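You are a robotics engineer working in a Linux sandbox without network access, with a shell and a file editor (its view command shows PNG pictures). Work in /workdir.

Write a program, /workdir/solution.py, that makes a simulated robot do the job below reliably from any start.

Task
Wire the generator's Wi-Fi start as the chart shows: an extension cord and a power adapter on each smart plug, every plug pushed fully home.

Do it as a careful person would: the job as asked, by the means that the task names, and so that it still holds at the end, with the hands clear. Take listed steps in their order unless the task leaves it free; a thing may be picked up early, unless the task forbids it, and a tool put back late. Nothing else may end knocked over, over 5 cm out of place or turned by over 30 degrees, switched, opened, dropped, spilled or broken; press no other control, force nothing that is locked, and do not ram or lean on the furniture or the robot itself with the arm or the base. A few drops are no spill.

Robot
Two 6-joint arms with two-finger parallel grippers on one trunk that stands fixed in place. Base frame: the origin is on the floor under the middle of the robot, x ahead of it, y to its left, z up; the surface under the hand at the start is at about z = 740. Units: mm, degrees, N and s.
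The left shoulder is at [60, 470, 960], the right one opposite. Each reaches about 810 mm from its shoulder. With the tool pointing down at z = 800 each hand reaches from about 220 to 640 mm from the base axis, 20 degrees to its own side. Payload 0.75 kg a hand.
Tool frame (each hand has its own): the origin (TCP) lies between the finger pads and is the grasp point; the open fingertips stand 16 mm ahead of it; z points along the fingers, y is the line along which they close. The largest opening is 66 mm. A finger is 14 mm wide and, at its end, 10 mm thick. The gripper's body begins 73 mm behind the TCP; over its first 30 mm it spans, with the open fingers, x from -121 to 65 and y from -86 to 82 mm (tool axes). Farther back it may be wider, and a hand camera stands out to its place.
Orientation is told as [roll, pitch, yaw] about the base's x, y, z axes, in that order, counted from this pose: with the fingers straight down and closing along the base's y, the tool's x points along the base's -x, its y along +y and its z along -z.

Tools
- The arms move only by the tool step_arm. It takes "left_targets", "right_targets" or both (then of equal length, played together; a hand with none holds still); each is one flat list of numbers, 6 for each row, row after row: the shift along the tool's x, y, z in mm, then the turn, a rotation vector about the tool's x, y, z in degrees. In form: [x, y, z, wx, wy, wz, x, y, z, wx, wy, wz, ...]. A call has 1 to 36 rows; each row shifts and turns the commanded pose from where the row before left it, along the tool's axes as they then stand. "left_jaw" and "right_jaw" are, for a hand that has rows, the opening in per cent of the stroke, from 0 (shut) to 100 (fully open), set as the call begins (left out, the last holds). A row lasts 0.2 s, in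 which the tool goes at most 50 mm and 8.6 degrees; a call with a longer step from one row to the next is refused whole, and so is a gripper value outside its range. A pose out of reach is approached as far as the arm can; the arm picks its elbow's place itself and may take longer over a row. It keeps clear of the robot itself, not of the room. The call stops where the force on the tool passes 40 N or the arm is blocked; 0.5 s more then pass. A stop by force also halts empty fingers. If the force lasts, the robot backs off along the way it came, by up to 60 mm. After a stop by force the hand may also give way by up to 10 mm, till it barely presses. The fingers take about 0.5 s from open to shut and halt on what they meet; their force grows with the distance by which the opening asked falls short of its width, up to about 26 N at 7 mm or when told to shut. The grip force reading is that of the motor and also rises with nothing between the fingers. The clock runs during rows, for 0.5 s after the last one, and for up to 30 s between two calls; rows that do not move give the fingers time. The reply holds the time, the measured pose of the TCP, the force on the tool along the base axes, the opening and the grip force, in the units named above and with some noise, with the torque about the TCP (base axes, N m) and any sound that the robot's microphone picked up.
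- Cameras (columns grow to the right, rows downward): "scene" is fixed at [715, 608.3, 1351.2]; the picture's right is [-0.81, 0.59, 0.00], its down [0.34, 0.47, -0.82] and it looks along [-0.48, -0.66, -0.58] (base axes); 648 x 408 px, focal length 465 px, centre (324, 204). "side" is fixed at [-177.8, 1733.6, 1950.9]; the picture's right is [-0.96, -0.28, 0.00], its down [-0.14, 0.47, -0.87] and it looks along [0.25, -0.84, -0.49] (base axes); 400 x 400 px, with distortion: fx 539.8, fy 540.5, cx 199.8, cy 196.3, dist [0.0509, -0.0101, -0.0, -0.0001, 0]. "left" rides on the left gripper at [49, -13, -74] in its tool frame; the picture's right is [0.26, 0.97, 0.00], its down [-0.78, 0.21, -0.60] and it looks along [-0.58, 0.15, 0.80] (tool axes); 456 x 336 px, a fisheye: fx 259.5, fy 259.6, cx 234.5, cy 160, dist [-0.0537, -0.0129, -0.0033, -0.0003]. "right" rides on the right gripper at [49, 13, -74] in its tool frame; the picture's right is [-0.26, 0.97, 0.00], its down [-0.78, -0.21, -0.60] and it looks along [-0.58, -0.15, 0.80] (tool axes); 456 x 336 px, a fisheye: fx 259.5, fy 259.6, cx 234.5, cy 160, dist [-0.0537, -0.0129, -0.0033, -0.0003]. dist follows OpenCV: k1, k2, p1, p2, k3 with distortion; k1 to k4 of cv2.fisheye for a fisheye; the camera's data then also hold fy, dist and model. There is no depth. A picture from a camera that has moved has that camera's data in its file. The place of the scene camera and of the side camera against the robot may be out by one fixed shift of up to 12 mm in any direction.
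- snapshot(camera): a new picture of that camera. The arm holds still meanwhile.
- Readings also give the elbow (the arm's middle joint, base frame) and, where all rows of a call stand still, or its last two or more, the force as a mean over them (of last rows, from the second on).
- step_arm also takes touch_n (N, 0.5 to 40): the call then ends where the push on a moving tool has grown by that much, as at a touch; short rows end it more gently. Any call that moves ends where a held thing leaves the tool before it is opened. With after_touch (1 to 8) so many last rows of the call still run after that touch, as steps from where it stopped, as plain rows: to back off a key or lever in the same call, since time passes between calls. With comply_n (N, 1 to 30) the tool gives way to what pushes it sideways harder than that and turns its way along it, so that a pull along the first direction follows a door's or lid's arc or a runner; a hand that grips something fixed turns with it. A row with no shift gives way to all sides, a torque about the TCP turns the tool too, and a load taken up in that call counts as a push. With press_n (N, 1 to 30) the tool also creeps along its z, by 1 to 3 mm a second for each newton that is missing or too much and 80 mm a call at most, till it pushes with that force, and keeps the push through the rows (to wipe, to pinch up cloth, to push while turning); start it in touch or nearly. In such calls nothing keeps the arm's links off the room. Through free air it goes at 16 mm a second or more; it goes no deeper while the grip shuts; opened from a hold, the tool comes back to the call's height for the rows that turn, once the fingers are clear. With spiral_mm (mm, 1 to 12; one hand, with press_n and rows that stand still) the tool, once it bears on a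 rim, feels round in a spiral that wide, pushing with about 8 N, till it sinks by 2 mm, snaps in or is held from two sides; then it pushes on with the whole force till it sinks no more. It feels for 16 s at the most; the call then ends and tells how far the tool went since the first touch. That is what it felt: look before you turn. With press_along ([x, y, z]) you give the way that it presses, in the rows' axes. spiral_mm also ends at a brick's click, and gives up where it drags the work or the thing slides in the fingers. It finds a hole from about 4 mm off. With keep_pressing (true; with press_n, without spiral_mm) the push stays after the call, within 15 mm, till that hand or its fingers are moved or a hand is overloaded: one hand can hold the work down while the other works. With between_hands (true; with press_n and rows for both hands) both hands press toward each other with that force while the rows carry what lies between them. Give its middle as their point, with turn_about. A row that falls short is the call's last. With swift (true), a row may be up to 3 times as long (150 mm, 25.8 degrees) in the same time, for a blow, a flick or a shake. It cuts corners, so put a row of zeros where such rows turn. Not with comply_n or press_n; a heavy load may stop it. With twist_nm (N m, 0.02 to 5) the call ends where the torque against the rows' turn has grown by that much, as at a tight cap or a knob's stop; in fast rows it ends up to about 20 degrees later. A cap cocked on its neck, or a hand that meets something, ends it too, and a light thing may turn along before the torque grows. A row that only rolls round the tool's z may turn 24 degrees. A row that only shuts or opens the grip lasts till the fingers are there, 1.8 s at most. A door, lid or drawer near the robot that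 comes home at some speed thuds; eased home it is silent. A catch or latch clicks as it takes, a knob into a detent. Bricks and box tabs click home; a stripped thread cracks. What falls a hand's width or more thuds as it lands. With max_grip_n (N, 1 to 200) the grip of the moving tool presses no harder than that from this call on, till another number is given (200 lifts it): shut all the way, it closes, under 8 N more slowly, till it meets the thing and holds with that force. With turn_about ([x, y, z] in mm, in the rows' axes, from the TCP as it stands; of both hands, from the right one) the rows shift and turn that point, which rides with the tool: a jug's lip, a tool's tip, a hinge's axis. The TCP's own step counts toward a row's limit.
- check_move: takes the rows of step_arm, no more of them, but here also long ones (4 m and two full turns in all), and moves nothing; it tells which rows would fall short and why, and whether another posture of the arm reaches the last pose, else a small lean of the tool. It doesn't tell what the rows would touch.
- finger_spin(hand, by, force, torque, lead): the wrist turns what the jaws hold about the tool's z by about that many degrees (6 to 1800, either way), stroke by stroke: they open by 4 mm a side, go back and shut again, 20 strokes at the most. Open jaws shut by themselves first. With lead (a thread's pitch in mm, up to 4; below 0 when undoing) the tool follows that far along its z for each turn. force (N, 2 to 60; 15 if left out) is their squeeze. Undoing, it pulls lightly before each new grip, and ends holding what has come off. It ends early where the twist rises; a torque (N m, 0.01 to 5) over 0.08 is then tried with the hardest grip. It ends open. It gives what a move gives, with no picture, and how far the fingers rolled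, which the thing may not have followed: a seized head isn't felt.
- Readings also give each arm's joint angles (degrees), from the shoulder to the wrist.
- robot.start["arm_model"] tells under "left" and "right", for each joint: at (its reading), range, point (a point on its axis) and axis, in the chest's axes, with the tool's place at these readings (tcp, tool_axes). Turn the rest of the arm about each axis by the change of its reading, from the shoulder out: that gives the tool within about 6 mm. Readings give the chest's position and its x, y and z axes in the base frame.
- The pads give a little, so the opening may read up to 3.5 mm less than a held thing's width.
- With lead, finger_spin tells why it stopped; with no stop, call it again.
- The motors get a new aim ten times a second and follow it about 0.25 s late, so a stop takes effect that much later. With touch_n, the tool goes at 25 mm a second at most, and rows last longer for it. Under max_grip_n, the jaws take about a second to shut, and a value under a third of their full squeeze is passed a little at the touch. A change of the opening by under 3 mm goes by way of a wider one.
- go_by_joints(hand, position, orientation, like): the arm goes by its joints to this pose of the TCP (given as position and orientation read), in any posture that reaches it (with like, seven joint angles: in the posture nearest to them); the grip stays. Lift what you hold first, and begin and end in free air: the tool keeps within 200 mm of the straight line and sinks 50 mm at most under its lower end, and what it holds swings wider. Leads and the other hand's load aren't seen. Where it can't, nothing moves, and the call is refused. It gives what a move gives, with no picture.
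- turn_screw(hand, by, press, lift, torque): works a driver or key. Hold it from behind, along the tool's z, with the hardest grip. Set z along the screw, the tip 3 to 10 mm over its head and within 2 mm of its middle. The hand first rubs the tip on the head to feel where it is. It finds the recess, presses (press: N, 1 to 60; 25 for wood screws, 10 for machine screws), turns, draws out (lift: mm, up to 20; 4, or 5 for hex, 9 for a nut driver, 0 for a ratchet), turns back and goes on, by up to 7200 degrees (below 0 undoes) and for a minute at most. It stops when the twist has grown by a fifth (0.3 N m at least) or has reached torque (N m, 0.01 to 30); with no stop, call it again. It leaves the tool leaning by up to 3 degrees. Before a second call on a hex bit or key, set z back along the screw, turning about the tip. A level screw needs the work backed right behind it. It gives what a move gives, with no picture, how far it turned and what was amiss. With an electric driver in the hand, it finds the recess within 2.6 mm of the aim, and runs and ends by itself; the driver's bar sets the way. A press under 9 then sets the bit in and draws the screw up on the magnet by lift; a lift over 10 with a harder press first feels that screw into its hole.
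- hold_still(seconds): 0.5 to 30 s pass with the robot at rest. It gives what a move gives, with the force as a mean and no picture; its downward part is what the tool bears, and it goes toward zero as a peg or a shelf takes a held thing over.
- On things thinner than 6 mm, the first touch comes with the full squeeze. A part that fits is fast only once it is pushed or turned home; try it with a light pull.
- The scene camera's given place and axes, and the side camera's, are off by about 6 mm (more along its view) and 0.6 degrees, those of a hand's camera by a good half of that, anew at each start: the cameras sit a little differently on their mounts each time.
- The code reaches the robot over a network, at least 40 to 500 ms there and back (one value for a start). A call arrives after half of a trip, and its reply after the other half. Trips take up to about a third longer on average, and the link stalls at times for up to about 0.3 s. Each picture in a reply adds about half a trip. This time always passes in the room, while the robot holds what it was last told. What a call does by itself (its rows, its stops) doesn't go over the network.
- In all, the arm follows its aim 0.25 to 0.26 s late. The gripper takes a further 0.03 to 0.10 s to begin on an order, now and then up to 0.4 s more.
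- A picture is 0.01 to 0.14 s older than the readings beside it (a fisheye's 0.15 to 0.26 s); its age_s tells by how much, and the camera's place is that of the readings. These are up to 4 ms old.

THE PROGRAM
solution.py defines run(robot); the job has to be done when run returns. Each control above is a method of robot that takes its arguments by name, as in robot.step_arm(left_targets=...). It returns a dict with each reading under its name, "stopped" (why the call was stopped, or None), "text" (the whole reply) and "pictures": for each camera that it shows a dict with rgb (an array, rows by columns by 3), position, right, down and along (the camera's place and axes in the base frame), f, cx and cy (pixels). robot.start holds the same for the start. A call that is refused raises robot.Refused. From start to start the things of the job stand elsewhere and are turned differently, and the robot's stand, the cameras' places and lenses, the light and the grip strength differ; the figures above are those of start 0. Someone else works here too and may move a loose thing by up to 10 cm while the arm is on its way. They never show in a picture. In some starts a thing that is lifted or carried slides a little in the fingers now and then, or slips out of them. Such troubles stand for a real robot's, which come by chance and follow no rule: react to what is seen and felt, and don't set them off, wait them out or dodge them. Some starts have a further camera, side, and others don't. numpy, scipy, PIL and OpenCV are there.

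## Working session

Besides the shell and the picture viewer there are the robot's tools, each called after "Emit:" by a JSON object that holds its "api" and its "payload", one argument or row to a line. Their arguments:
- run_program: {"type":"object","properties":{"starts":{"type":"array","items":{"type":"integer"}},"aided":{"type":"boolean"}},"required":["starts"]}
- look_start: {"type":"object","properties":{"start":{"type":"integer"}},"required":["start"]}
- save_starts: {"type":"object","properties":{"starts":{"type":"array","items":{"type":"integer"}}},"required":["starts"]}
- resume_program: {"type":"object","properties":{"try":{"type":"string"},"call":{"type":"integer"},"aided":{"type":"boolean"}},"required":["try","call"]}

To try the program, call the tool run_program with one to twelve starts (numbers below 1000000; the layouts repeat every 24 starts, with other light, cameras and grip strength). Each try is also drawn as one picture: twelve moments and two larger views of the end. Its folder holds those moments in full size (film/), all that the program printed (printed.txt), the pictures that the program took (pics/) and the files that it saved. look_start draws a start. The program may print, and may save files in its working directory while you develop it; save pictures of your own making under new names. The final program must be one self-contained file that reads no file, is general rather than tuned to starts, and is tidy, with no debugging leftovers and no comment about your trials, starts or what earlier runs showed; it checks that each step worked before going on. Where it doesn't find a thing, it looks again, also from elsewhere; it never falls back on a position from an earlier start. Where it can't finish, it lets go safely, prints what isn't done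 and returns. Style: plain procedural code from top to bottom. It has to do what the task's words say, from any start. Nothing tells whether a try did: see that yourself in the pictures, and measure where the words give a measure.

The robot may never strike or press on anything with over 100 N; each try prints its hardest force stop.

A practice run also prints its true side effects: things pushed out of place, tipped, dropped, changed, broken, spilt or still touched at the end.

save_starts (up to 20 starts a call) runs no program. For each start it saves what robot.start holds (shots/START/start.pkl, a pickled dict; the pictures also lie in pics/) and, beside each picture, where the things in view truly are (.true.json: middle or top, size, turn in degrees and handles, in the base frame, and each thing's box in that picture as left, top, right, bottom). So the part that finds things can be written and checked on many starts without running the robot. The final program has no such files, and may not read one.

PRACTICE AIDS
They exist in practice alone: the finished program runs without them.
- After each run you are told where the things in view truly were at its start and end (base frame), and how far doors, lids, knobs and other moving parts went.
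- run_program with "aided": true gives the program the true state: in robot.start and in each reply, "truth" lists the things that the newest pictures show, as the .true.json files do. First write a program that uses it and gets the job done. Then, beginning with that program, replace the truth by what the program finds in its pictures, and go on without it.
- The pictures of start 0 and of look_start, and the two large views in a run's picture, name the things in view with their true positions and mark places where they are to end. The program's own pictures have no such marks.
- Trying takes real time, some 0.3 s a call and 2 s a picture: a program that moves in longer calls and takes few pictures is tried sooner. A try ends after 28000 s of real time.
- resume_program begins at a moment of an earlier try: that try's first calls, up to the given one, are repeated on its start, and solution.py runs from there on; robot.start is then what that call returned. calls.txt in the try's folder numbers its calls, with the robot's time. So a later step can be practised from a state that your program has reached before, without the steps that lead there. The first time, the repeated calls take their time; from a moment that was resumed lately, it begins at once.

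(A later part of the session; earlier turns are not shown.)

View /workdir/v/a.png

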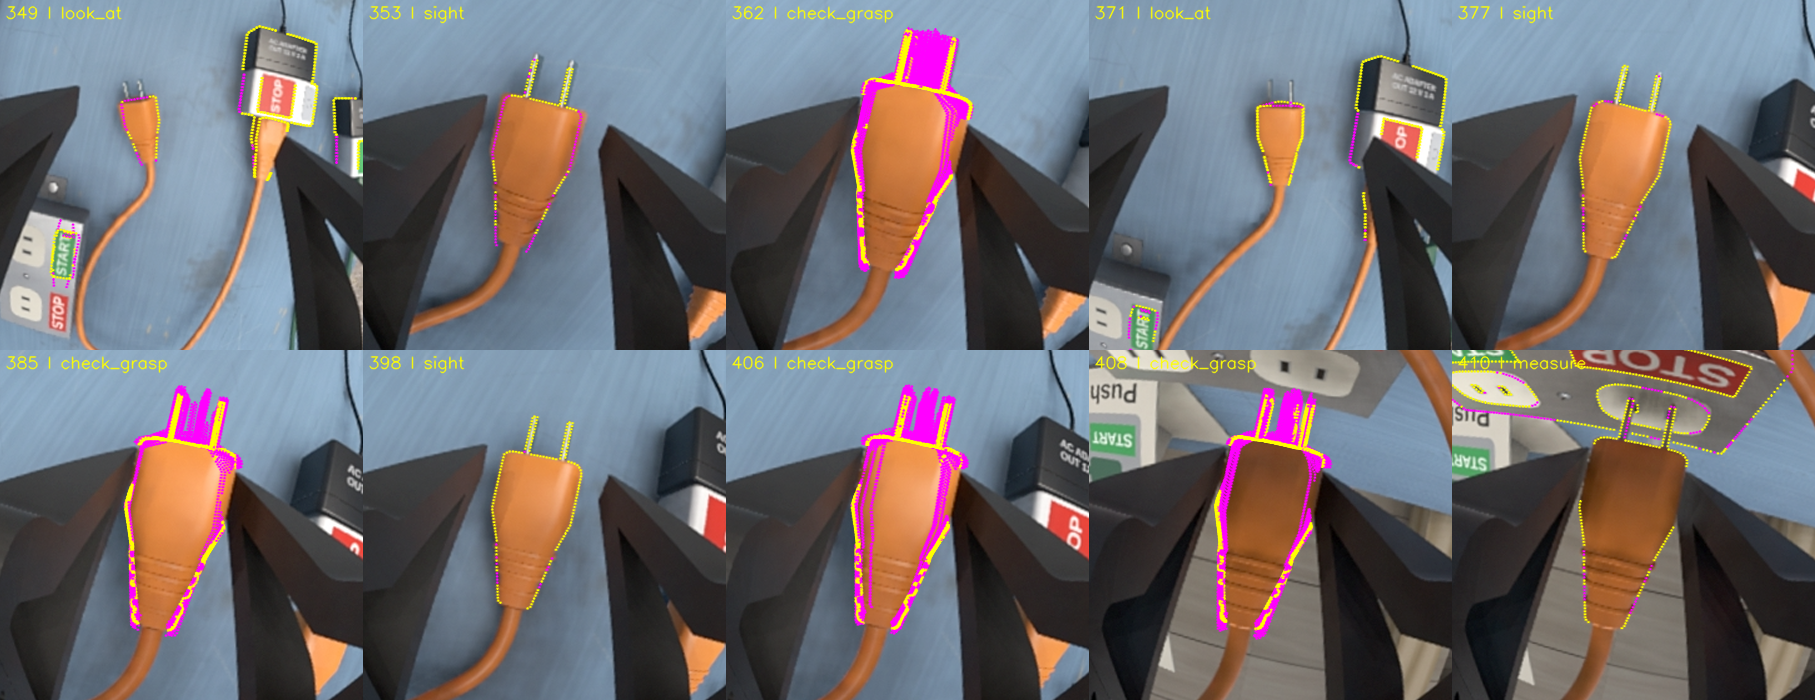

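```bash
cd /workdir && ls && wc -l src/*.py && cat src/h_handle.py
```

```text
__pycache__
a1.py
a2.py
a3.py
crop.py
det0.pkl
det1.pkl
dev0.py
dev1.py
dev_arm.py
devviz.py
e1.py
e16.py
e17.py
e18.py
e19.py
e20.py
e21.py
e22.py
e23.py
e24.py
e25.py
e26.py
e27.py
e28.py
e29.py
ed.py
ev.sh
fetches.pkl
fits0.pkl
hook.py
lay0.pkl
lay1.pkl
lk.py
mk.sh
mont.py
off.py
old
pics
runs
s1.py
s10.py
s11.py
s12.py
s13.py
s14.py
s15.py
s16.py
s17.py
s18.py
s19.py
s2.py
s20.py
s21.py
s22.py
s23.py
s24.py
s25.py
s26.py
s27.py
s28.py
s3.py
s30.py
s31.py
s32.py
s33.py
s34.py
s35.py
s36.py
s37.py
s38.py
s39.py
s4.py
s40.py
s41.py
s42.py
s43.py
s44.py
s45.py
s46.py
s47.py
s48.py
s49.py
s5.py
s50.py
s51.py
s52.py
s53.py
s54.py
s55.py
s56.py
s57.py
s58.py
s59.py
s6.py
s60.py
s61.py
s62.py
s63.py
s64.py
s7.py
s8.py
s9.py
shots
show.py
sm.sh
solution.py
src
start0
t.py
t2.py
t3.py
t4.py
t5.py
tips.sh
tr.sh
v
vp.sh
   65 src/a_geom.py
  140 src/b_shapes.py
  235 src/c_vision.py
  130 src/d_detect.py
  223 src/e_arms.py
  225 src/f_room.py
  260 src/g_look.py
  433 src/h_handle.py
  288 src/i_insert.py
   54 src/j_run.py
 2053 total


# ---------------------------------------------------------------- picking up and putting down

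# The fingers lean toward the thing's x axis turned by facing and swing; the pads meet it at point, where it is
# width across; the fingertips stay above the bench by clear; the wrist is wound up by no more than twist.
Grasp = namedtuple('Grasp', 'point width facing swing tilt clear cost twist', defaults=[360])
PIVOT = pose((0, 0, 8))  # where the pads pinch, in the tool's axes
CORDED_TWIST = 50  # a wrist wound farther would have to swing a cord the long way round
CORD_END = (25.8, 20.5)  # the opening of fingers that are shut across its width and across its height
PADS = {'cord': ((-14, 0), 26.6, 2.), 'barrel': ((-12, 0), 12.6, 1.5),
        'smart plug': ((-18.5, 5.1), 61.7, 3.), 'adapter': ((-18, 0), 55.4, 3.)}


def working_grasps(name, facing=0):
    """The grasps that leave a thing's mating face free and in the camera's sight."""
    point, width, clear = PADS[family(name)]
    swings = {'barrel': (0, 5, -5, 10, -10, 20, -20), 'cord': (0, 4, -4)}.get(family(name), (0,))
    corded = any(family(other) != 'smart plug' for other, _ in members(name))
    most = CORDED_TWIST if corded else 360
    costs = (0, .3, .05, .3, .75) if name in CORD_PLUGS else (0, .15, .15, .4, .45)
    return [Grasp(point, width, facing, swing, tilt, clear, abs(swing) * width / 300 + cost, most)
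            for tilt, cost in zip((35, 32, 39, 43, 29.5), costs) for swing in swings]


def next_grasps(name):
    """The hand and the plainest grasp for a loose thing's next joint, if it has one to make."""
    joined = [family(other) for other, _ in members(name)]
    if joined[0] == 'smart plug':
        takers = [('left', 180)] if 'adapter' not in joined else [('right', 0)] if 'cord' not in joined else []
    else:
        takers = [('left' if joined[0] == 'cord' else 'right', 0)]
    return [(hand, working_grasps(name, facing)[0]) for hand, facing in takers]


def carrying_grasps(name, by_cord=False):
    """The grasps that serve just to move a thing: also above a cord that lies beside it, by its tail or prongs,
    or across its faces. Or else those by its cord."""
    point, width, clear = PADS[family(name)]
    holds = {'cord': [(point, width, 0, 3, 0), (point, width, 0, 9, .15), ((-40, 0), 17, 0, 3, .3)]
             + [((-6, y), width, 0, 6, .4) for y in (-3, 3)],
             'barrel': [(point, width, 0, clear, 0)],
             'smart plug': [(point, width, 0, 9, 0), ((-18.5, 22), 37.1, 90, 9, .1), ((-18.5, -19), 37.1, 90, 9, .2)],
             'adapter': [(point, width, 0, 9, 0)] + [((-18, y), 35.9, 90, 9, .2) for y in (-20, 20)]}[family(name)]
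    if by_cord:
        holds = [((x, 0), 8, 0, 1.5, -x / 150) for x in (-70, -95, -120, -145) if family(name) == 'cord']
    grasps = [Grasp(point, width, facing + flip, swing, tilt, clear, cost + abs(tilt) / 150 + abs(swing) / 40)
              for point, width, facing, clear, cost in holds if not facing or len(members(name)) == 1
              for flip in (0, 180) for swing in ((0, 12, -12) if width < 40 else (0,))
              for tilt in (0, 12, -12, 24, -24, 35, -35, -43, -50)]
    if name in CORD_PLUGS and not by_cord:
        grasps += [Grasp((13, 0), 14, facing, 0, tilt, 3, .7)
                   for facing, tilt in ((180, 24), (180, 35), (0, -24), (0, -35), (0, -43))]
    return [grasp for grasp in grasps if in_sight(name, grasp)]


def in_sight(name, grasp):
    """Whether the camera sees the thing well from just above a grasp."""
    camera = hovering(grasp_pose(name, np.eye(4), grasp), 25) @ MOUNTS['left']
    _, down, along = middle(SHAPES[kind_of(name)], inverse(camera))
    return abs(down) < .6 * along


def grasp_opening(grasp):
    spare = 20 if grasp.facing % 180 or grasp.point[0] < -50 else 11
    return min(round(grasp.width + spare + abs(grasp.swing) / 4), STROKE)


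def grasp_pose(name, T, grasp):
    """The tool's pose for a grasp on a thing that lies at T."""
    up = T[:3, 2] * np.sign(T[2, 2]) if family(name) in ('smart plug', 'adapter') else np.array((0, 0, 1.))
    side = np.cross(up, T[:3, 0]) / length(np.cross(up, T[:3, 0]))
    frame = pose(carry(T, (*grasp.point, 0)), np.c_[T[:3, 0], side, np.cross(T[:3, 0], side)])
    tilt = np.radians(grasp.tilt)
    reach = (SHAPES[kind_of(name)]['rest'] - grasp.clear - 7 * abs(np.sin(tilt))) / np.cos(tilt)
    return frame @ leaning((0, 0, 0), grasp.facing + grasp.swing, grasp.tilt) @ pose((0, 0, reach - 16))


def downward(T):
    """The way to come down to a grasp so that the camera keeps the thing in sight."""
    way = T[:3, :3] @ (-.574, 0, .819) - (0, 0, 1)
    return way / length(way)


def hovering(T, height):
    return pose(height * downward(T) / downward(T)[2]) @ T


def grasp_ease(hand, name, T, grasp, room):
    goal = grasp_pose(name, T, grasp)
    if twist(hand, goal) > grasp.twist:
        return -1
    return ease(hand, [goal, hovering(goal, 25), hovering(goal, 50)], hand_points(grasp_opening(grasp)), room, floor=-6)


def best_grasps(hands, name, grasps, room, least):
    """The hands and grasps that can take a thing where it lies with the least ease given, the best first."""
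    rated = [(grasp.cost - freedom + FUMBLES.count((hand, name, grasp.point, grasp.facing)), hand, grasp)
             for hand in hands for grasp in grasps
             for freedom in [grasp_ease(hand, name, PLACES[name], grasp, room)] if freedom > least]
    return [(hand, grasp) for _, hand, grasp in sorted(rated)]


def places_near(name, T, turns):
    """Flat poses for a thing round about a pose, each with how far off it is, the nearest first."""
    shifts = np.arange(-200, 201, 20)
    shape = SHAPES[kind_of(name)]
    centre = middle(shape, np.eye(4)) * (1, 1, 0)
    x, y, _ = carry(T, centre)
    for way, dx, dy, yaw in sorted((np.hypot(dx, dy) + abs(yaw), dx, dy, yaw)
                                   for dx, dy, yaw in product(shifts, shifts, turns)):
        place = pose((x + dx, y + dy, BENCH + shape['rest']), (0, 0, heading(T) + yaw)) @ pose(-centre)
        if EDGES['near'] < x + dx < 580 and -420 < y + dy < 330 and tethered(name, place):
            yield way, place


def settled(name, T, grasp):
    """Where a thing comes to rest that is moved to T. A cord springs its end round toward the line from its bend."""
    if family(name) != 'cord':
        return T
    was = heading(PLACES[name])
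    aside = (turn((0, 0, -was)) @ (T[:3, 3] - PLACES[name][:3, 3]))[1]
    spring = wrap(was + np.degrees(np.arctan(aside / BEND)) - heading(T)) * (.55 if grasp.point[0] > -20 else .9)
    return T @ pose((-40, 0, 0), (0, 0, spring)) @ pose((40, 0, 0))


def graspable(hand, name, grasps, without=()):
    """A test of places, from 0 to 1: could the hand take the thing there, even if its cord springs it round a bit?"""
    room = obstacles([name, *without])
    springs = (0, 12, -12) if family(name) in ('cord', 'barrel') else (0,)

    def able(T, yaw, least):
        return any(grasp_ease(hand, name, T @ pose(rotation=(0, 0, yaw)), grasp, room) > least for grasp in grasps)

    return lambda T: able(T, 0, .5) and np.mean([able(T, yaw, .1) for yaw in springs])


def out_of_the_way(name, other, grasp):
    """A test of places: would the thing there leave room for a grasp on another?"""
    solids = np.array([walls(carry(T, solid)) for member, T in members(name)
                       for solid in [bounds(kind_of(member))] + [brick(*TRAIL)] * (family(member) == 'cord')])
    points = hand_points(grasp_opening(grasp))
    return lambda T: outside(carry(inverse(T) @ grasp_pose(other, towed(other, name, T), grasp), points), solids) > 8


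def towing(name, plug):
    """A test of places for a smart plug on a cord: could the cord's plug then be taken?"""
    hand, grasp = next_grasps(plug)[0]
    aside, within = out_of_the_way(name, plug, grasp), graspable(hand, plug, [grasp], [name])
    return lambda T: aside(T) and within(towed(plug, name, T))


def repeats(name, T):
    return sum(other == name and length(point - T[:3, 3]) < 45 for other, point in LAID)


def loose_others(name):
    """The other things that are not plugged in, the nearest first."""
    return sorted((other for other in PLACES if ' ' in other and other != name and other not in SEATS),
                  key=lambda other: length(PLACES[other][:3, 3] - PLACES[name][:3, 3]))


def free_place(hand, name, grasp, suits):
    """The nearest place that passes a test, where a hand can lay a thing clear of others.
    Places are shunned that spoil a grasp to come or a cord's shape, or from which it had to be moved again."""
    room, body = obstacles([name]), load_points(name)
    wishes = [out_of_the_way(name, other, later) for other in loose_others(name) for taker, later in next_grasps(other)
              if grasp_ease(taker, other, PLACES[other], later, obstacles([name, other])) > .15]
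    tows = [towing(name, plug) for plug in loose_twins(name) if family(name) == 'smart plug']
    start = twist(hand, grasp_pose(name, PLACES[name], grasp))
    turns = (0, 15, -15, 30, -30) + ((45, -45) if cord_ends(name) else (60, -60, 90, -90, 135, -135, 180))
    hanging = max(overhang(name, PLACES[name]) + 10, 40)
    best, least = None, np.inf
    for way, T in places_near(name, PLACES[name], turns):
        if way > least:
            break
        rest = settled(name, T, grasp)
        placed = np.vstack([carry(T, body), carry(rest, body)])
        gap = clearance(placed, room)
        cost = way + 4 * max(30 - gap, 0) + 100 * repeats(name, T) + 1.5 * backing(name, T) + 300 * crosses(name, rest)
        if (gap > 8 and cost < least and placed[:, 0].min() > EDGES['near'] + 7 and overhang(name, rest) < hanging
                and suits(rest) and grasp_ease(hand, name, T, grasp, room) > .15
                and abs(twist(hand, grasp_pose(name, T, grasp)) - start) < 200):
            cost += (200 * (1 - suits(rest)) + 120 * sum(1 - test(rest) for test in tows)
                     + 70 * sum(not wish(rest) for wish in wishes))
            if cost < least:
                best, least = T, cost
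    return best


def sight(hand, name, radius, least):
    """Looks at a thing from close by and notes where it lies."""
    view, shape = look(hand), shape_of(name)
    round_shape = family(name) in ('cord', 'barrel')
    turns = [(roll, 0, yaw) for yaw in ((-8, 0, 8) if radius > 10 else (0,))
             for roll in ((0, 90) if family(name) == 'cord' and radius > 10 else (0,))]
    found = refine(view, shape, PLACES[name], radius, (6, 6, 4, 10, 5, 6) if round_shape else (6, 6, 3, 2, 3, 6), turns)
    if found['match'] < (least if colour_share(view, shape, found['T']) > .5 else .75):
        raise Trouble(f'the {name} is not where it was')
    note_place(name, grounded(shape, found))


def fall_short(hand, goal):
    """How far a hand has stopped from its goal. If it has met something on the way down, it stops pressing on it."""
    short = tool_now(hand)[:3, 3] - goal[:3, 3]
    if short[2] > 2.5:
        relax([hand])
    return short


def take(hand, name, grasp, working):
    """Comes down on a thing, guided by the camera, shuts the fingers and lifts it."""
    def goal():
        return grasp_pose(name, PLACES[name], grasp)

    height = 2 * SHAPES[kind_of(name)]['rest'] - grasp.clear + 4
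    room_to_err = np.clip((grasp_opening(grasp) - grasp.width) / 6, .8, 2)
    travel(hand, hovering(goal(), height + 30), **jaw(hand, grasp_opening(grasp)))
    sight(hand, name, 30, .47 if working else .4)
    for attempt in range(8):
        run_up(hand, hovering(goal(), height), downward(goal()), attempt)
        sight(hand, name, 6, .47 if working else .4)
        miss = offset(inverse(hovering(goal(), height)) @ tool_now(hand))
        if abs(miss[1]) < room_to_err and length(miss[:3]) < 3 and length(miss[3:]) < 3:
            break
    else:
        raise Trouble(f'the hand does not settle over the {name}')
    for _ in range(2):
        drive({hand: onward(hand, goal())}, pace=8)
        if tool_now(hand)[2, 3] < goal()[2, 3] + 2.5 or force_now(hand)[2] > 7:
            break
    short = fall_short(hand, goal())
    tips = carry(tool_now(hand), [(0, side * (opening_now(hand) / 2 + 2), 18) for side in (1, -1)])
    if length(short) < 13:
        grip(hand, 0)
    over, under = (10, grasp.width / 2) if not working else (10, 8.5) if family(name) == 'cord' else (3.5, 4)
    blocked = length(short) >= 13 or opening_now(hand) > grasp.width + over
    if blocked or short[2] > 4.5:
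        SNAGS.extend(tips)
    if blocked:
        raise Trouble(f'something is in the way at the {name}')
    grasp = grasp._replace(swing=0, clear=grasp.clear + max(short[2] - 1, 0))
    flat = pose((0, 0, 0), (0 if PLACES[name][2, 2] > 0 or family(name) != 'smart plug' else 180, 0, 0))
    inside = inverse(grasp_pose(name, flat, grasp)) @ flat
    if opening_now(hand) < grasp.width - under:
        raise Trouble(f'the fingers did not shut squarely on the {name}')
    ARMS[hand].update(holds=name, grasp=inside, hold=grasp)
    for end, _ in cord_ends(name):
        CORDS.pop(end.split()[0], None)
    go_straight(hand, hovering(tool_now(hand), 30))


def held_pose(hand):
    return tool_now(hand) @ ARMS[hand]['grasp']


def held_shape(hand, host=None):
    """The shape of what a hand holds. Over a box its prongs look dark instead of bright."""
    shape = shape_of(ARMS[hand]['holds'])
    return {**shape, 'solids': [(solid, 'black' if mix == 'white' and host in FIXTURES else mix)
                                for solid, mix in shape['solids']]}


def likely_rolls(hand):
    """The turns about its own axis that would make a held cord's end as wide as the fingers stand apart."""
    grasp, rolls = ARMS[hand]['grasp'], np.arange(-90, 90, 10)
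    widths = abs(np.c_[np.cos(np.radians(rolls)), np.sin(np.radians(rolls))]) @ CORD_END
    misses = abs(widths - opening_now(hand)) + 2 * (rolls % 90 > 0)
    now = np.degrees(np.arctan2(grasp[1, 2], grasp[1, 1]))
    return (now - rolls[misses < misses.min() + 1.2] + 90) % 180 - 90


def check_grasp(hand, host=None):
    """Measures how the thing sits in the fingers, where it may have slid, pivoted or rolled, and that it sits well.
    At the host it has been measured before, and is taken to have shifted only if that fits better."""
    arm, view, shape = ARMS[hand], look(hand), held_shape(hand, host)
    corded = family(arm['holds']) == 'cord'
    pivots, rolls = (range(-12, 13, 3), likely_rolls(hand)) if corded else ([0], [0])
    guesses = [tool_now(hand) @ PIVOT @ pose(rotation=(0, angle, 0)) @ inverse(PIVOT) @ arm['grasp']
               @ pose(rotation=(roll, 0, 0)) for angle in pivots for roll in rolls]
    found = max((refine(view, shape, T, 16, (4, 4, 4, 2, 2, 2)) for T in guesses), key=lambda found: found['match'])
    if host and min(map(abs, rolls)) < 7:
        steady = refine(view, shape, held_pose(hand), 0, (2, 2, 1, 1, 1, 1))
        found = steady if steady['match'] > found['match'] - (.025 if corded else .08) else found
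    if found['match'] < (.3 if host else .5):
        raise Trouble(f'the {arm["holds"]} is not seen in the fingers')
    arm['grasp'] = arm['mount'] @ found['T']
    usual = (*arm['hold'].point, 4 * (family(arm['holds']) == 'barrel'))
    along, *across = (inverse(arm['grasp']) @ PIVOT)[:3, 3] - usual
    lean = np.degrees(np.arcsin(abs(arm['grasp'][2, 0])))
    if abs(along) > 7 or length(across) > 6 or not (22 < lean < 62 if host in FIXTURES else 25 < lean < 52):
        raise Trouble(f'the {arm["holds"]} has shifted in the fingers')
    if opening_now(hand) > np.ptp(carry(arm['grasp'], bounds(kind_of(arm['holds'])))[:, 1]) + 3:
        raise Trouble(f'something is caught beside the {arm["holds"]}')


def let_go(hand):
    """Opens the fingers and draws the hand back."""
    arm = ARMS[hand]
    if arm['holds'] and arm['holds'] not in SEATS:
        note_place(arm['holds'], held_pose(hand))
    arm['holds'] = None
    grip(hand, opening_now(hand) + 12)
    T = tool_now(hand)
    go_straight(hand, raised(T @ pose((0, 0, -25)), 25))


def put_down(hand, T):
    arm = ARMS[hand]
    goal = grasp_pose(arm['holds'], T, arm['hold'])
    travel(hand, hovering(goal, 25), pace=25)
    go_straight(hand, goal, pace=8)
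    fall_short(hand, goal)
    PLACES.update({end: towed(end, arm['holds'], T) for end in loose_twins(arm['holds'])})
    let_go(hand)


def lay_down(hand):
    """Puts what the hand holds on a free place near where it was last noted;
    a smart plug where it can be taken for its next joint."""
    name, grasp = ARMS[hand]['holds'], ARMS[hand]['hold']
    tests = [graspable(taker, name, [later]) for taker, later in next_grasps(name) if family(name) == 'smart plug']
    for suits in tests + [lambda T: True]:
        place = free_place(hand, name, grasp, suits)
        if place is not None:
            return put_down(hand, place)
    raise Trouble(f'there is no room for the {name}')


def fetch(movers, name, suits, shrink, seen_by=None, by_cord=False):
    """Moves a thing, with one of the given hands, to a place that passes a test; tells whether it could."""
    grasps = carrying_grasps(name, by_cord)
    for mover, grasp in best_grasps(movers, name, grasps, obstacles([name], shrink=shrink), 0)[:12:2]:
        place = free_place(mover, name, grasp, lambda T: not crosses(name, T) and suits(T))
        if place is not None:
            park(OTHER[mover])
            if mover != seen_by:
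                find(mover, name)
            FUMBLES.append((mover, name, grasp.point, grasp.facing))
            take(mover, name, grasp, False)
            put_down(mover, place)
            FUMBLES.pop()
            LAID.append((name, place[:3, 3]))
            if mover != seen_by:
                park(mover)
            return True
    return False


def tow(name, shrink):
    """Moves the smart plug on a cord so that the cord's plug comes within reach; tells whether it could."""
    return any(fetch(SIDE, host, towing(host, name), shrink) for host in loose_others(name)
               if family(host) == 'smart plug' and name in loose_twins(host))


def hand_over(hand, name):
    """If this hand cannot even lift a thing, has the other lay it where it can."""
    grasps = carrying_grasps(name)
    plain = [grasp for grasp in grasps if grasp.tilt in (0, 35) and grasp.cost < .25]
    return (not best_grasps([hand], name, grasps, obstacles([name], shrink=8), 0)
            and fetch([OTHER[hand]], name, graspable(hand, name, plain), 8))


def make_way(hands, name, grasps, shrink):
    """Moves aside a loose neighbour that keeps the hands from these grasps on a thing; tells whether it could."""
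    for other in loose_others(name)[:3]:
        for _, grasp in best_grasps(hands, name, grasps, obstacles([name, other]), .15)[:1]:
            aside = out_of_the_way(other, name, grasp)
            if not aside(PLACES[other]) and fetch(SIDE, other, aside, shrink):
                return True
    return False


def bring_closer(hand, name, facing):
    """Moves a thing at least part of the way to where a hand works best; tells whether it could."""
    def awkward(T):
        return length(T[:2, 3] - (410, 90 * SIDE[hand])) + 2 * abs(wrap(heading(T) + facing + 100 * SIDE[hand]))

    return fetch(SIDE, name, lambda T: awkward(T) < awkward(PLACES[name]) - 70, 8, hand)


def make_room(name):
    """Moves a near neighbour well away from a thing; tells whether it could."""
    def away(T):
        return length(T[:3, 3] - PLACES[name][:3, 3])

    return any(fetch(SIDE, other, lambda T: away(T) > max(away(PLACES[other]) + 70, 200), 8)
               for other in loose_others(name)[:3] if away(PLACES[other]) < 220)


def rearrange(hand, name, facing):
    """Moves a thing or a neighbour so that a hand may get at it; tells whether it could.
    The safest ways come first, but fall back each time they have been tried."""
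    working, carrying = working_grasps(name, facing), carrying_grasps(name)
    within = graspable(hand, name, working[:1])
    ways = [(tow, name, 0), (fetch, SIDE, name, within, 0, hand), (make_way, [hand], name, working, 0), (tow, name, 8),
            (fetch, SIDE, name, within, 8, hand), (make_way, SIDE, name, carrying, 8), (hand_over, hand, name),
            (fetch, SIDE, name, within, 0, hand, True), (bring_closer, hand, name, facing), (make_room, name)]
    for number in sorted(range(len(ways)), key=lambda number: number + 1.6 * TRIED.count((name, number))):
        TRIED.append((name, number))
        if ways[number][0](*ways[number][1:]):
            return True
        TRIED.pop()
    return False


def within_reach(hand, name, facing=0):
    """Finds a thing and rearranges until a working grasp is possible, if need be a tight one; returns that grasp.
    From a place where it has failed twice, the thing is moved in any case."""
    grasps = working_grasps(name, facing)
    busy = [other for other in SIDE if ARMS[other]['holds']]
    for moves in range(7):
        find(hand, name)
        choices = best_grasps([hand], name, grasps, obstacles([name], busy), 0 if moves or busy else .15)
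        hopeful = choices and (moves or repeats(name, PLACES[name]) < 2)
        if hopeful or busy or moves == 6 or not rearrange(hand, name, facing):
            break
    choices = choices or best_grasps([hand], name, grasps, obstacles([name], busy, 8), 0)
    if not choices:
        raise Trouble(f'the {name} is out of reach')
    return choices[0][1]


def pick(hand, name, facing=0):
    """Takes a thing for a joint. A cord's end that is caught rolled gets time to creep square between the pads."""
    grasp = within_reach(hand, name, facing)
    LAID.append((name, PLACES[name][:3, 3]))
    take(hand, name, grasp, True)
    for _ in range(4):
        if family(name) == 'cord' and min(abs(opening_now(hand) - np.array(CORD_END))) > 1:
            drive({hand: [ARMS[hand]['aim']]}, rest=25)
    check_grasp(hand)
    LAID.pop()
```

```bash
cd /workdir && cat src/g_look.py src/j_run.py
```

```text
# ---------------------------------------------------------------- looking

ALIKE = [('green smart plug',), ('red smart plug',), ('green socket', 'green plug'), ('orange socket', 'orange plug'),
         ('START adapter', 'STOP adapter'), ('START barrel', 'STOP barrel')]
CORD_PLUGS = ('green plug', 'orange plug')
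MOUNTS = {'left': pose((48.55, -12.87, -73.9), (-31.147, -23.986, 72.427)),
          'right': pose((48.55, 12.87, -73.9), (-25.684, -33.359, 100.793))}
BIAS_SPREAD = np.array([.7, .7, .7, 2, 2, 2])


def find_mount(hand, view):
    """Notes where the camera truly sits on the hand, if this view shows the open fingertips better than any before."""
    arm, shape, given = ARMS[hand], fingers(STROKE), inverse(MOUNTS[hand])
    for T in search(view, shape, [pose((0, 0, depth)) @ given for depth in (-10, -5, 0, 5, 10)], 28):
        found = fit(view, shape, T, (4, 4, 4, .3, .3, .3), prior=given)
        if found['match'] > arm['mount match']:
            arm['mount'], arm['mount match'] = inverse(found['T']), found['match']


def place_camera(view):
    arm = ARMS[view['hand']]
    view['tool'] = forward(view['hand'], view['joints'] + arm['bias'])
    view['camera'] = view['tool'] @ arm['mount']
    view['maps'] = {}


def look(hand, picture=None):
    """A view from a hand's camera, with what the two hands hide in it."""
    view = develop(picture or listen(ROBOT['robot'].snapshot(camera=hand))['pictures'][hand])
    view.update(hand=hand, joints=read_joints(hand))
    place_camera(view)
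    other = inverse(view['camera']) @ tool_now(OTHER[hand])
    body = {'solids': [(carry(T, brick(low, high)), None) for T, low, high, _ in HAND_BLOCKS]}
    view['covering'] = (covers(fingers(opening_now(hand)), inverse(ARMS[hand]['mount']))
                        + covers(fingers(opening_now(OTHER[hand])), other) + covers(body, other))
    pixels = np.dstack(np.indices(view['blank'].shape)[::-1])
    view['masked'] = view['blank'] | hidden(rays(view, pixels), view['covering'], .015)
    return view


def look_at(hand, point, direction, distance):
    """Takes a view of a point from as steeply above as the arm can, leaning about the given way."""
    room, points = obstacles(hands=[OTHER[hand]]), hand_points(STROKE)
    for swing, tilt in sorted(product((0, 25, -25, 50, -50, 90, -90), (25, 10, -5, -20)),
                              key=lambda choice: abs(choice[0]) / 40 - choice[1] / 15):
        T = leaning((0, 0, 0), direction + swing, tilt)
        T = pose(point - carry(T @ MOUNTS[hand], np.multiply((0, -.17, .985), distance))) @ T
        if ease(hand, [T, raised(T, -25)], points, room) > .7:
            travel(hand, T, **jaw(hand, STROKE))
            return look(hand)
    return None


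def park(hand):
    T = leaning((330, 330 * SIDE[hand], 930), -90 * SIDE[hand], 35)
    if length(offset(inverse(T) @ tool_now(hand))) > 25:
        travel(hand, T, **jaw(hand, STROKE))


def sightings(views, name):
    """Everything that the views show of this thing's kind."""
    shape = shape_of(name)
    if family(name) == 'cord':
        shape = SHAPES[name.replace('plug', 'socket')]
    expected = [PLACES[other] for names in ALIKE if name in names for other in names if other in PLACES]
    return [found for view in views for found in detect(view, shape, family(name) == 'cord', expected)
            if family(name) != 'cord' or not mated(found)]


def plausible(name, found, within):
    """Whether a sighting lies at about the right height, and not on the chart."""
    shape = SHAPES[kind_of(name)]
    centre = middle(shape, seen_pose(found))
    height = seen_pose(found)[2, 3] - BENCH - shape['rest']
    if name in FIXTURES:
        return abs(height) < within and centre[1] * SIDE[FIXTURES[name]] > 80
    on_chart = centre[0] > 650
    if 'chart' in PLACES:
        x, y, _ = carry(inverse(PLACES['chart']), centre)
        on_chart = x > 5 and abs(y) < 225
    return -within < height < within + 30 and not on_chart


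def assign(names, seen, least):
    """Gives the best distinct sightings to the loose ones among things that look alike; returns those it placed."""
    shape = SHAPES[kind_of(names[0])]
    held = [arm['holds'] for arm in ARMS.values()]
    loose = [name for name in names if name not in SEATS and name not in held]
    taken = [middle(shape, PLACES[name]) for name in names if name not in loose]
    chosen = []
    for found in sorted(seen, key=lambda found: -found['quality']):
        centre = middle(shape, seen_pose(found))
        if (found['quality'] > least and plausible(names[0], found, 10) and len(chosen) < len(loose)
                and all(length(centre - other) > 20 for other in taken)):
            taken.append(centre)
            chosen.append(found)

    def cost(name, found):
        way = min(length(seen_pose(found)[:3, 3] - PLACES[name][:3, 3]), 150) if name in PLACES else 0
        return way + (100 * prong_match(found) * (1 if 'socket' in name else -1) if family(name) == 'cord' else 0)

    order = min(permutations(loose, len(chosen)), key=lambda order: sum(map(cost, order, chosen)))
    pairs = [(name, found) for name, found in zip(order, chosen) if family(name) != 'cord' or cost(name, found) < 135]
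    for name, found in pairs:
        note_place(name, grounded(shape, found))
    return [name for name, _ in pairs]


def calibrate_arms(marks):
    """Finds the joints' biases under which all sightings of each flat thing agree and lie level on the bench."""
    names = sorted({name for name, _ in marks})
    starts = {name: seen_pose(found) for name, found in sorted(marks, key=lambda mark: mark[1]['quality'])}
    views = {id(found['view']): found['view'] for _, found in marks}
    noise = np.diag([1, 1, 2, .5, .5, .5])
    weights = [np.linalg.cholesky(np.linalg.inv(np.linalg.inv(found['H'] + 1e-4 * np.eye(6)) + noise)).T
               for _, found in marks]

    def misses(values):
        biases = dict(zip(SIDE, values[:12].reshape(2, 6)))
        cameras = {key: forward(view['hand'], view['joints'] + biases[view['hand']]) @ ARMS[view['hand']]['mount']
                   for key, view in views.items()}
        lying = {name: pose((x, y, BENCH + SHAPES[kind_of(name)]['rest']), (0, 0, yaw))
                 for name, (x, y, yaw) in zip(names, values[12:].reshape(-1, 3))}
        return np.concatenate([values[:12] / np.tile(BIAS_SPREAD, 2)] + [
            weight @ offset(inverse(cameras[id(found['view'])] @ found['T']) @ lying[name])
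            for weight, (name, found) in zip(weights, marks)])

    values = np.concatenate([ARMS[hand]['bias'] for hand in SIDE]
                            + [(*starts[name][:2, 3], heading(starts[name])) for name in names])
    for loss in ('soft_l1', 'cauchy'):
        values = least_squares(misses, values, loss=loss, max_nfev=15).x
    for hand, bias in zip(SIDE, values[:12].reshape(2, 6)):
        ARMS[hand]['bias'] = bias


def find_chart(views):
    yaws = np.arange(-40, 41, 2)
    scores = sum(tally(view, SHAPES['chart'], yaws) for view in views)
    k, i, j = np.unravel_index(np.argmax(scores), scores.shape)
    PLACES['chart'] = pose((*GRID[i, j], BENCH), (0, 0, yaws[k]))


def find_bench(views):
    votes = sum(plan_view(view, 'bench', 0) for view in views)
    EDGES['near'] = GRID[np.argmin(np.cumsum(votes.sum(1))), 0, 0]
    EDGES['left'] = GRID[0, np.argmax(np.cumsum(votes.sum(0))), 1]


def note_cords(view):
    """Renews the map of each cord that lies still, wherever the view shows the bench from steeply above."""
    sight = CORD_GRID - view['camera'][:3, 3]
    steep = np.linalg.norm(sight, axis=-1) < -1.8 * sight[..., 2]
    held = [end for arm in ARMS.values() if arm['holds'] for end, _ in cord_ends(arm['holds'])]
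    for colour, material in (('green', 'moss'), ('orange', 'orange')):
        if not any(colour in end for end in held):
            shown = plan_view(view, material, 3.5) * steep
            things = [cover for name, T in PLACES.items() if family(name) != 'cord' or colour in name
                      for cover in covers(SHAPES[kind_of(name)], inverse(view['camera']) @ T)]
            cord = shown > 0
            cord[cord] = ~hidden(carry(inverse(view['camera']), CORD_GRID[cord]), things, .015)
            _, pieces, sizes, _ = cv2.connectedComponentsWithStats(np.uint8(cord))
            CORDS[colour] = np.where(shown, cord & (sizes[pieces, cv2.CC_STAT_AREA] > 10), CORDS.get(colour, False))


def interpret(views, seen):
    """Calibrates the arms on what the survey saw and places everything; tells whether all was found."""
    PLACES.clear()
    marks = [(name, found) for name in ('outlet', 'relay', 'green smart plug', 'red smart plug')
             for view in views for found in sorted(seen[name], key=lambda found: -found['quality'])
             if found['view'] is view and found['quality'] > .5 and plausible(name, found, 25)]
    for _ in range(2):
        calibrate_arms(list({(name, id(found['view'])): (name, found) for name, found in marks[::-1]}.values()))
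        for view in views:
            place_camera(view)
        PLACES.clear()
        find_chart(views)
        marks = []
        for names in ALIKE + [(name,) for name in FIXTURES]:
            marks += [(name, found) for name in assign(names, seen[names[0]], .55) if family(name) != 'cord'
                      for found in sorted(seen[names[0]], key=lambda found: -found['quality'])
                      if found['quality'] > .5 and length(offset(inverse(PLACES[name]) @ seen_pose(found))) < 20]
    return len(PLACES) == 13


def pair_leads():
    """Each adapter lies side by side with its own barrel plug; the nearer pair is taken for START."""
    adapters = sorted((PLACES['START adapter'], PLACES['STOP adapter']), key=lambda T: T[0, 3])
    barrels = min(permutations((PLACES['START barrel'], PLACES['STOP barrel'])), key=lambda order: sum(
        np.sqrt(length(offset(inverse(a) @ b) - (0, -64, -9, 0, 0, 0))) for a, b in zip(adapters, order)))
    for label, adapter_pose, barrel_pose in zip(('START', 'STOP'), adapters, barrels):
        PLACES[label + ' adapter'], PLACES[label + ' barrel'] = adapter_pose, barrel_pose


def survey(views):
    """Looks over the bench with both hands, again from other sides while anything is missing."""
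    spots_to_see = {'left': [(380, 140, -90), (550, 200, 180), (480, 0, -100), (400, 60, 190)],
                    'right': [(360, -220, 90), (550, -290, 180), (520, -160, 100), (480, -20, 100)]}
    seen = {name: sightings(views, name) for name in [names[0] for names in ALIKE] + list(FIXTURES)}
    for swing, distance in ((0, 270), (-35, 220), (30, 300)):
        for hand in SIDE:
            for x, y, direction in spots_to_see[hand]:
                view = look_at(hand, np.array((x, y, BENCH + 20)), direction + swing * SIDE[hand], distance)
                if view:
                    views.append(view)
                    find_mount(hand, view)
                    for name in seen:
                        seen[name] += sightings([view], name)
                    view['maps'].clear()
            park(hand)
        if interpret(views, seen):
            pair_leads()
            find_bench(views)
            for box in FIXTURES:
                PLACES[box] = pose((*PLACES[box][:2, 3], BENCH + SHAPES[box]['rest']), (0, 0, heading(PLACES[box])))
            for view in views:
                note_cords(view)
            return True
    return False


def glance(hand, name, point, swing=0, distance=200):
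    """Looks at a point and notes all that lies there; tells whether the named thing was among it."""
    view = look_at(hand, point, (swing - 90) * SIDE[hand], distance)
    if not view:
        return False
    placed = [other for names in ALIKE if any(other not in SEATS for other in names)
              for other in assign(names, sightings([view], names[0]), .58 if name in names else .66)]
    note_cords(view)
    return name in placed


def find(hand, name):
    """Looks for a thing where it was last seen, then round about."""
    last = middle(SHAPES[kind_of(name)], PLACES[name])
    near = [((0, 0), 0, 200), ((0, 0), -50, 270), ((-60, 70), 0, 250), ((-60, -70), 0, 250), ((70, 0), -90, 250)]
    trips = [(hand, last + (*shift, 0), swing, distance) for shift, swing, distance in near]
    trips += [(looker, np.array((x, y * SIDE[looker], BENCH)), 0, 280) for looker in (hand, OTHER[hand])
              if not ARMS[looker]['holds'] for x in (320, 450, 580) for y in (0, 170, 340)]
    for looker, point, swing, distance in trips:
        if looker != hand:
            park(hand)
        seen = glance(looker, name, point, swing, distance)
        if looker != hand:
            park(looker)
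        if seen:
            return
    raise Trouble(f'the {name} is nowhere to be seen')


def begin(robot):
    ROBOT.update(robot=robot, reply=robot.start)
    for record in (PLACES, SEATS, LOOSE, RELEASES, CORDS, HEARD):
        record.clear()
    for hand in SIDE:
        ARMS[hand] = {'aim': read_joints(hand), 'bias': np.zeros(6), 'holds': None, 'grasp': None, 'lead': USUAL_LEAD,
                      'mount': MOUNTS[hand], 'mount match': 0}
        find_mount(hand, develop(robot.start['pictures'][hand]))
    return [look(hand, robot.start['pictures'][hand]) for hand in SIDE]


# ---------------------------------------------------------------- the job

def free_hand(hand):
    """Draws a hand back, lays down what it still holds and takes it clear."""
    if ARMS[hand]['holds'] in set(PLACES) - set(SEATS) and opening_now(hand) > 6:
        go_straight(hand, pose(-25 * held_pose(hand)[:3, 0]) @ tool_now(hand))
        lay_down(hand)
    elif ARMS[hand]['holds'] or tool_now(hand)[2, 3] < BENCH + 80:
        let_go(hand)
    park(hand)


def recover():
    attempt_to(relax, SIDE)
    for hand in ('right', 'left'):
        if not any(attempt_to(free_hand, hand) for _ in range(3)):
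            attempt_to(let_go, hand)


def check_plugs():
    """Goes over the loose plugs in the boxes; over all of them if one was heard to come out."""
    doubtful = [name for name in RELEASES if name in SEATS and (name in LOOSE or 'pop' in HEARD)]
    HEARD.discard('pop')
    for name in doubtful:
        if not attempt_to(check_plug, name):
            recover()


def run(robot):
    if not survey(begin(robot)):
        print('Nothing is wired: not all parts were found.')
        return
    jobs = {f'{label} barrel': (plug_into_box, f'{label} barrel', 'relay', label) for label in ('START', 'STOP')}
    chains = [('START', 'green', 'green smart plug'), ('STOP', 'orange', 'red smart plug')]
    for label, colour, smart in chains:
        jobs[f'{label} adapter'] = (join, smart, 180, f'{label} adapter', pose((-37.1, 0, 0)))
        jobs[f'{colour} socket'] = (join, f'{colour} socket', 0, smart, pose(rotation=(0, 0, 180)))
    for label, colour, _ in chains[::-1]:
        jobs[f'{colour} plug'] = (plug_into_box, f'{colour} plug', 'outlet', label)
    for in_order in (True, True, False, False):
        for number, (name, (job, *arguments)) in enumerate(jobs.items()):
            if in_order and name in CORD_PLUGS and not set(list(jobs)[:number]) <= set(SEATS):
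                break
            for setbacks in (SNAGS, FUMBLES, TRIED, LAID):
                setbacks.clear()
            for _ in range(3):
                if name not in SEATS and not attempt_to(job, *arguments):
                    recover()
        check_plugs()
    recover()
    missing = [name for name in jobs if name not in SEATS or (LOOSE & {name, SEATS[name][0]})]
    print('Not plugged in: ' + ', '.join(missing) + '.' if missing else 'Everything is plugged in.')
```

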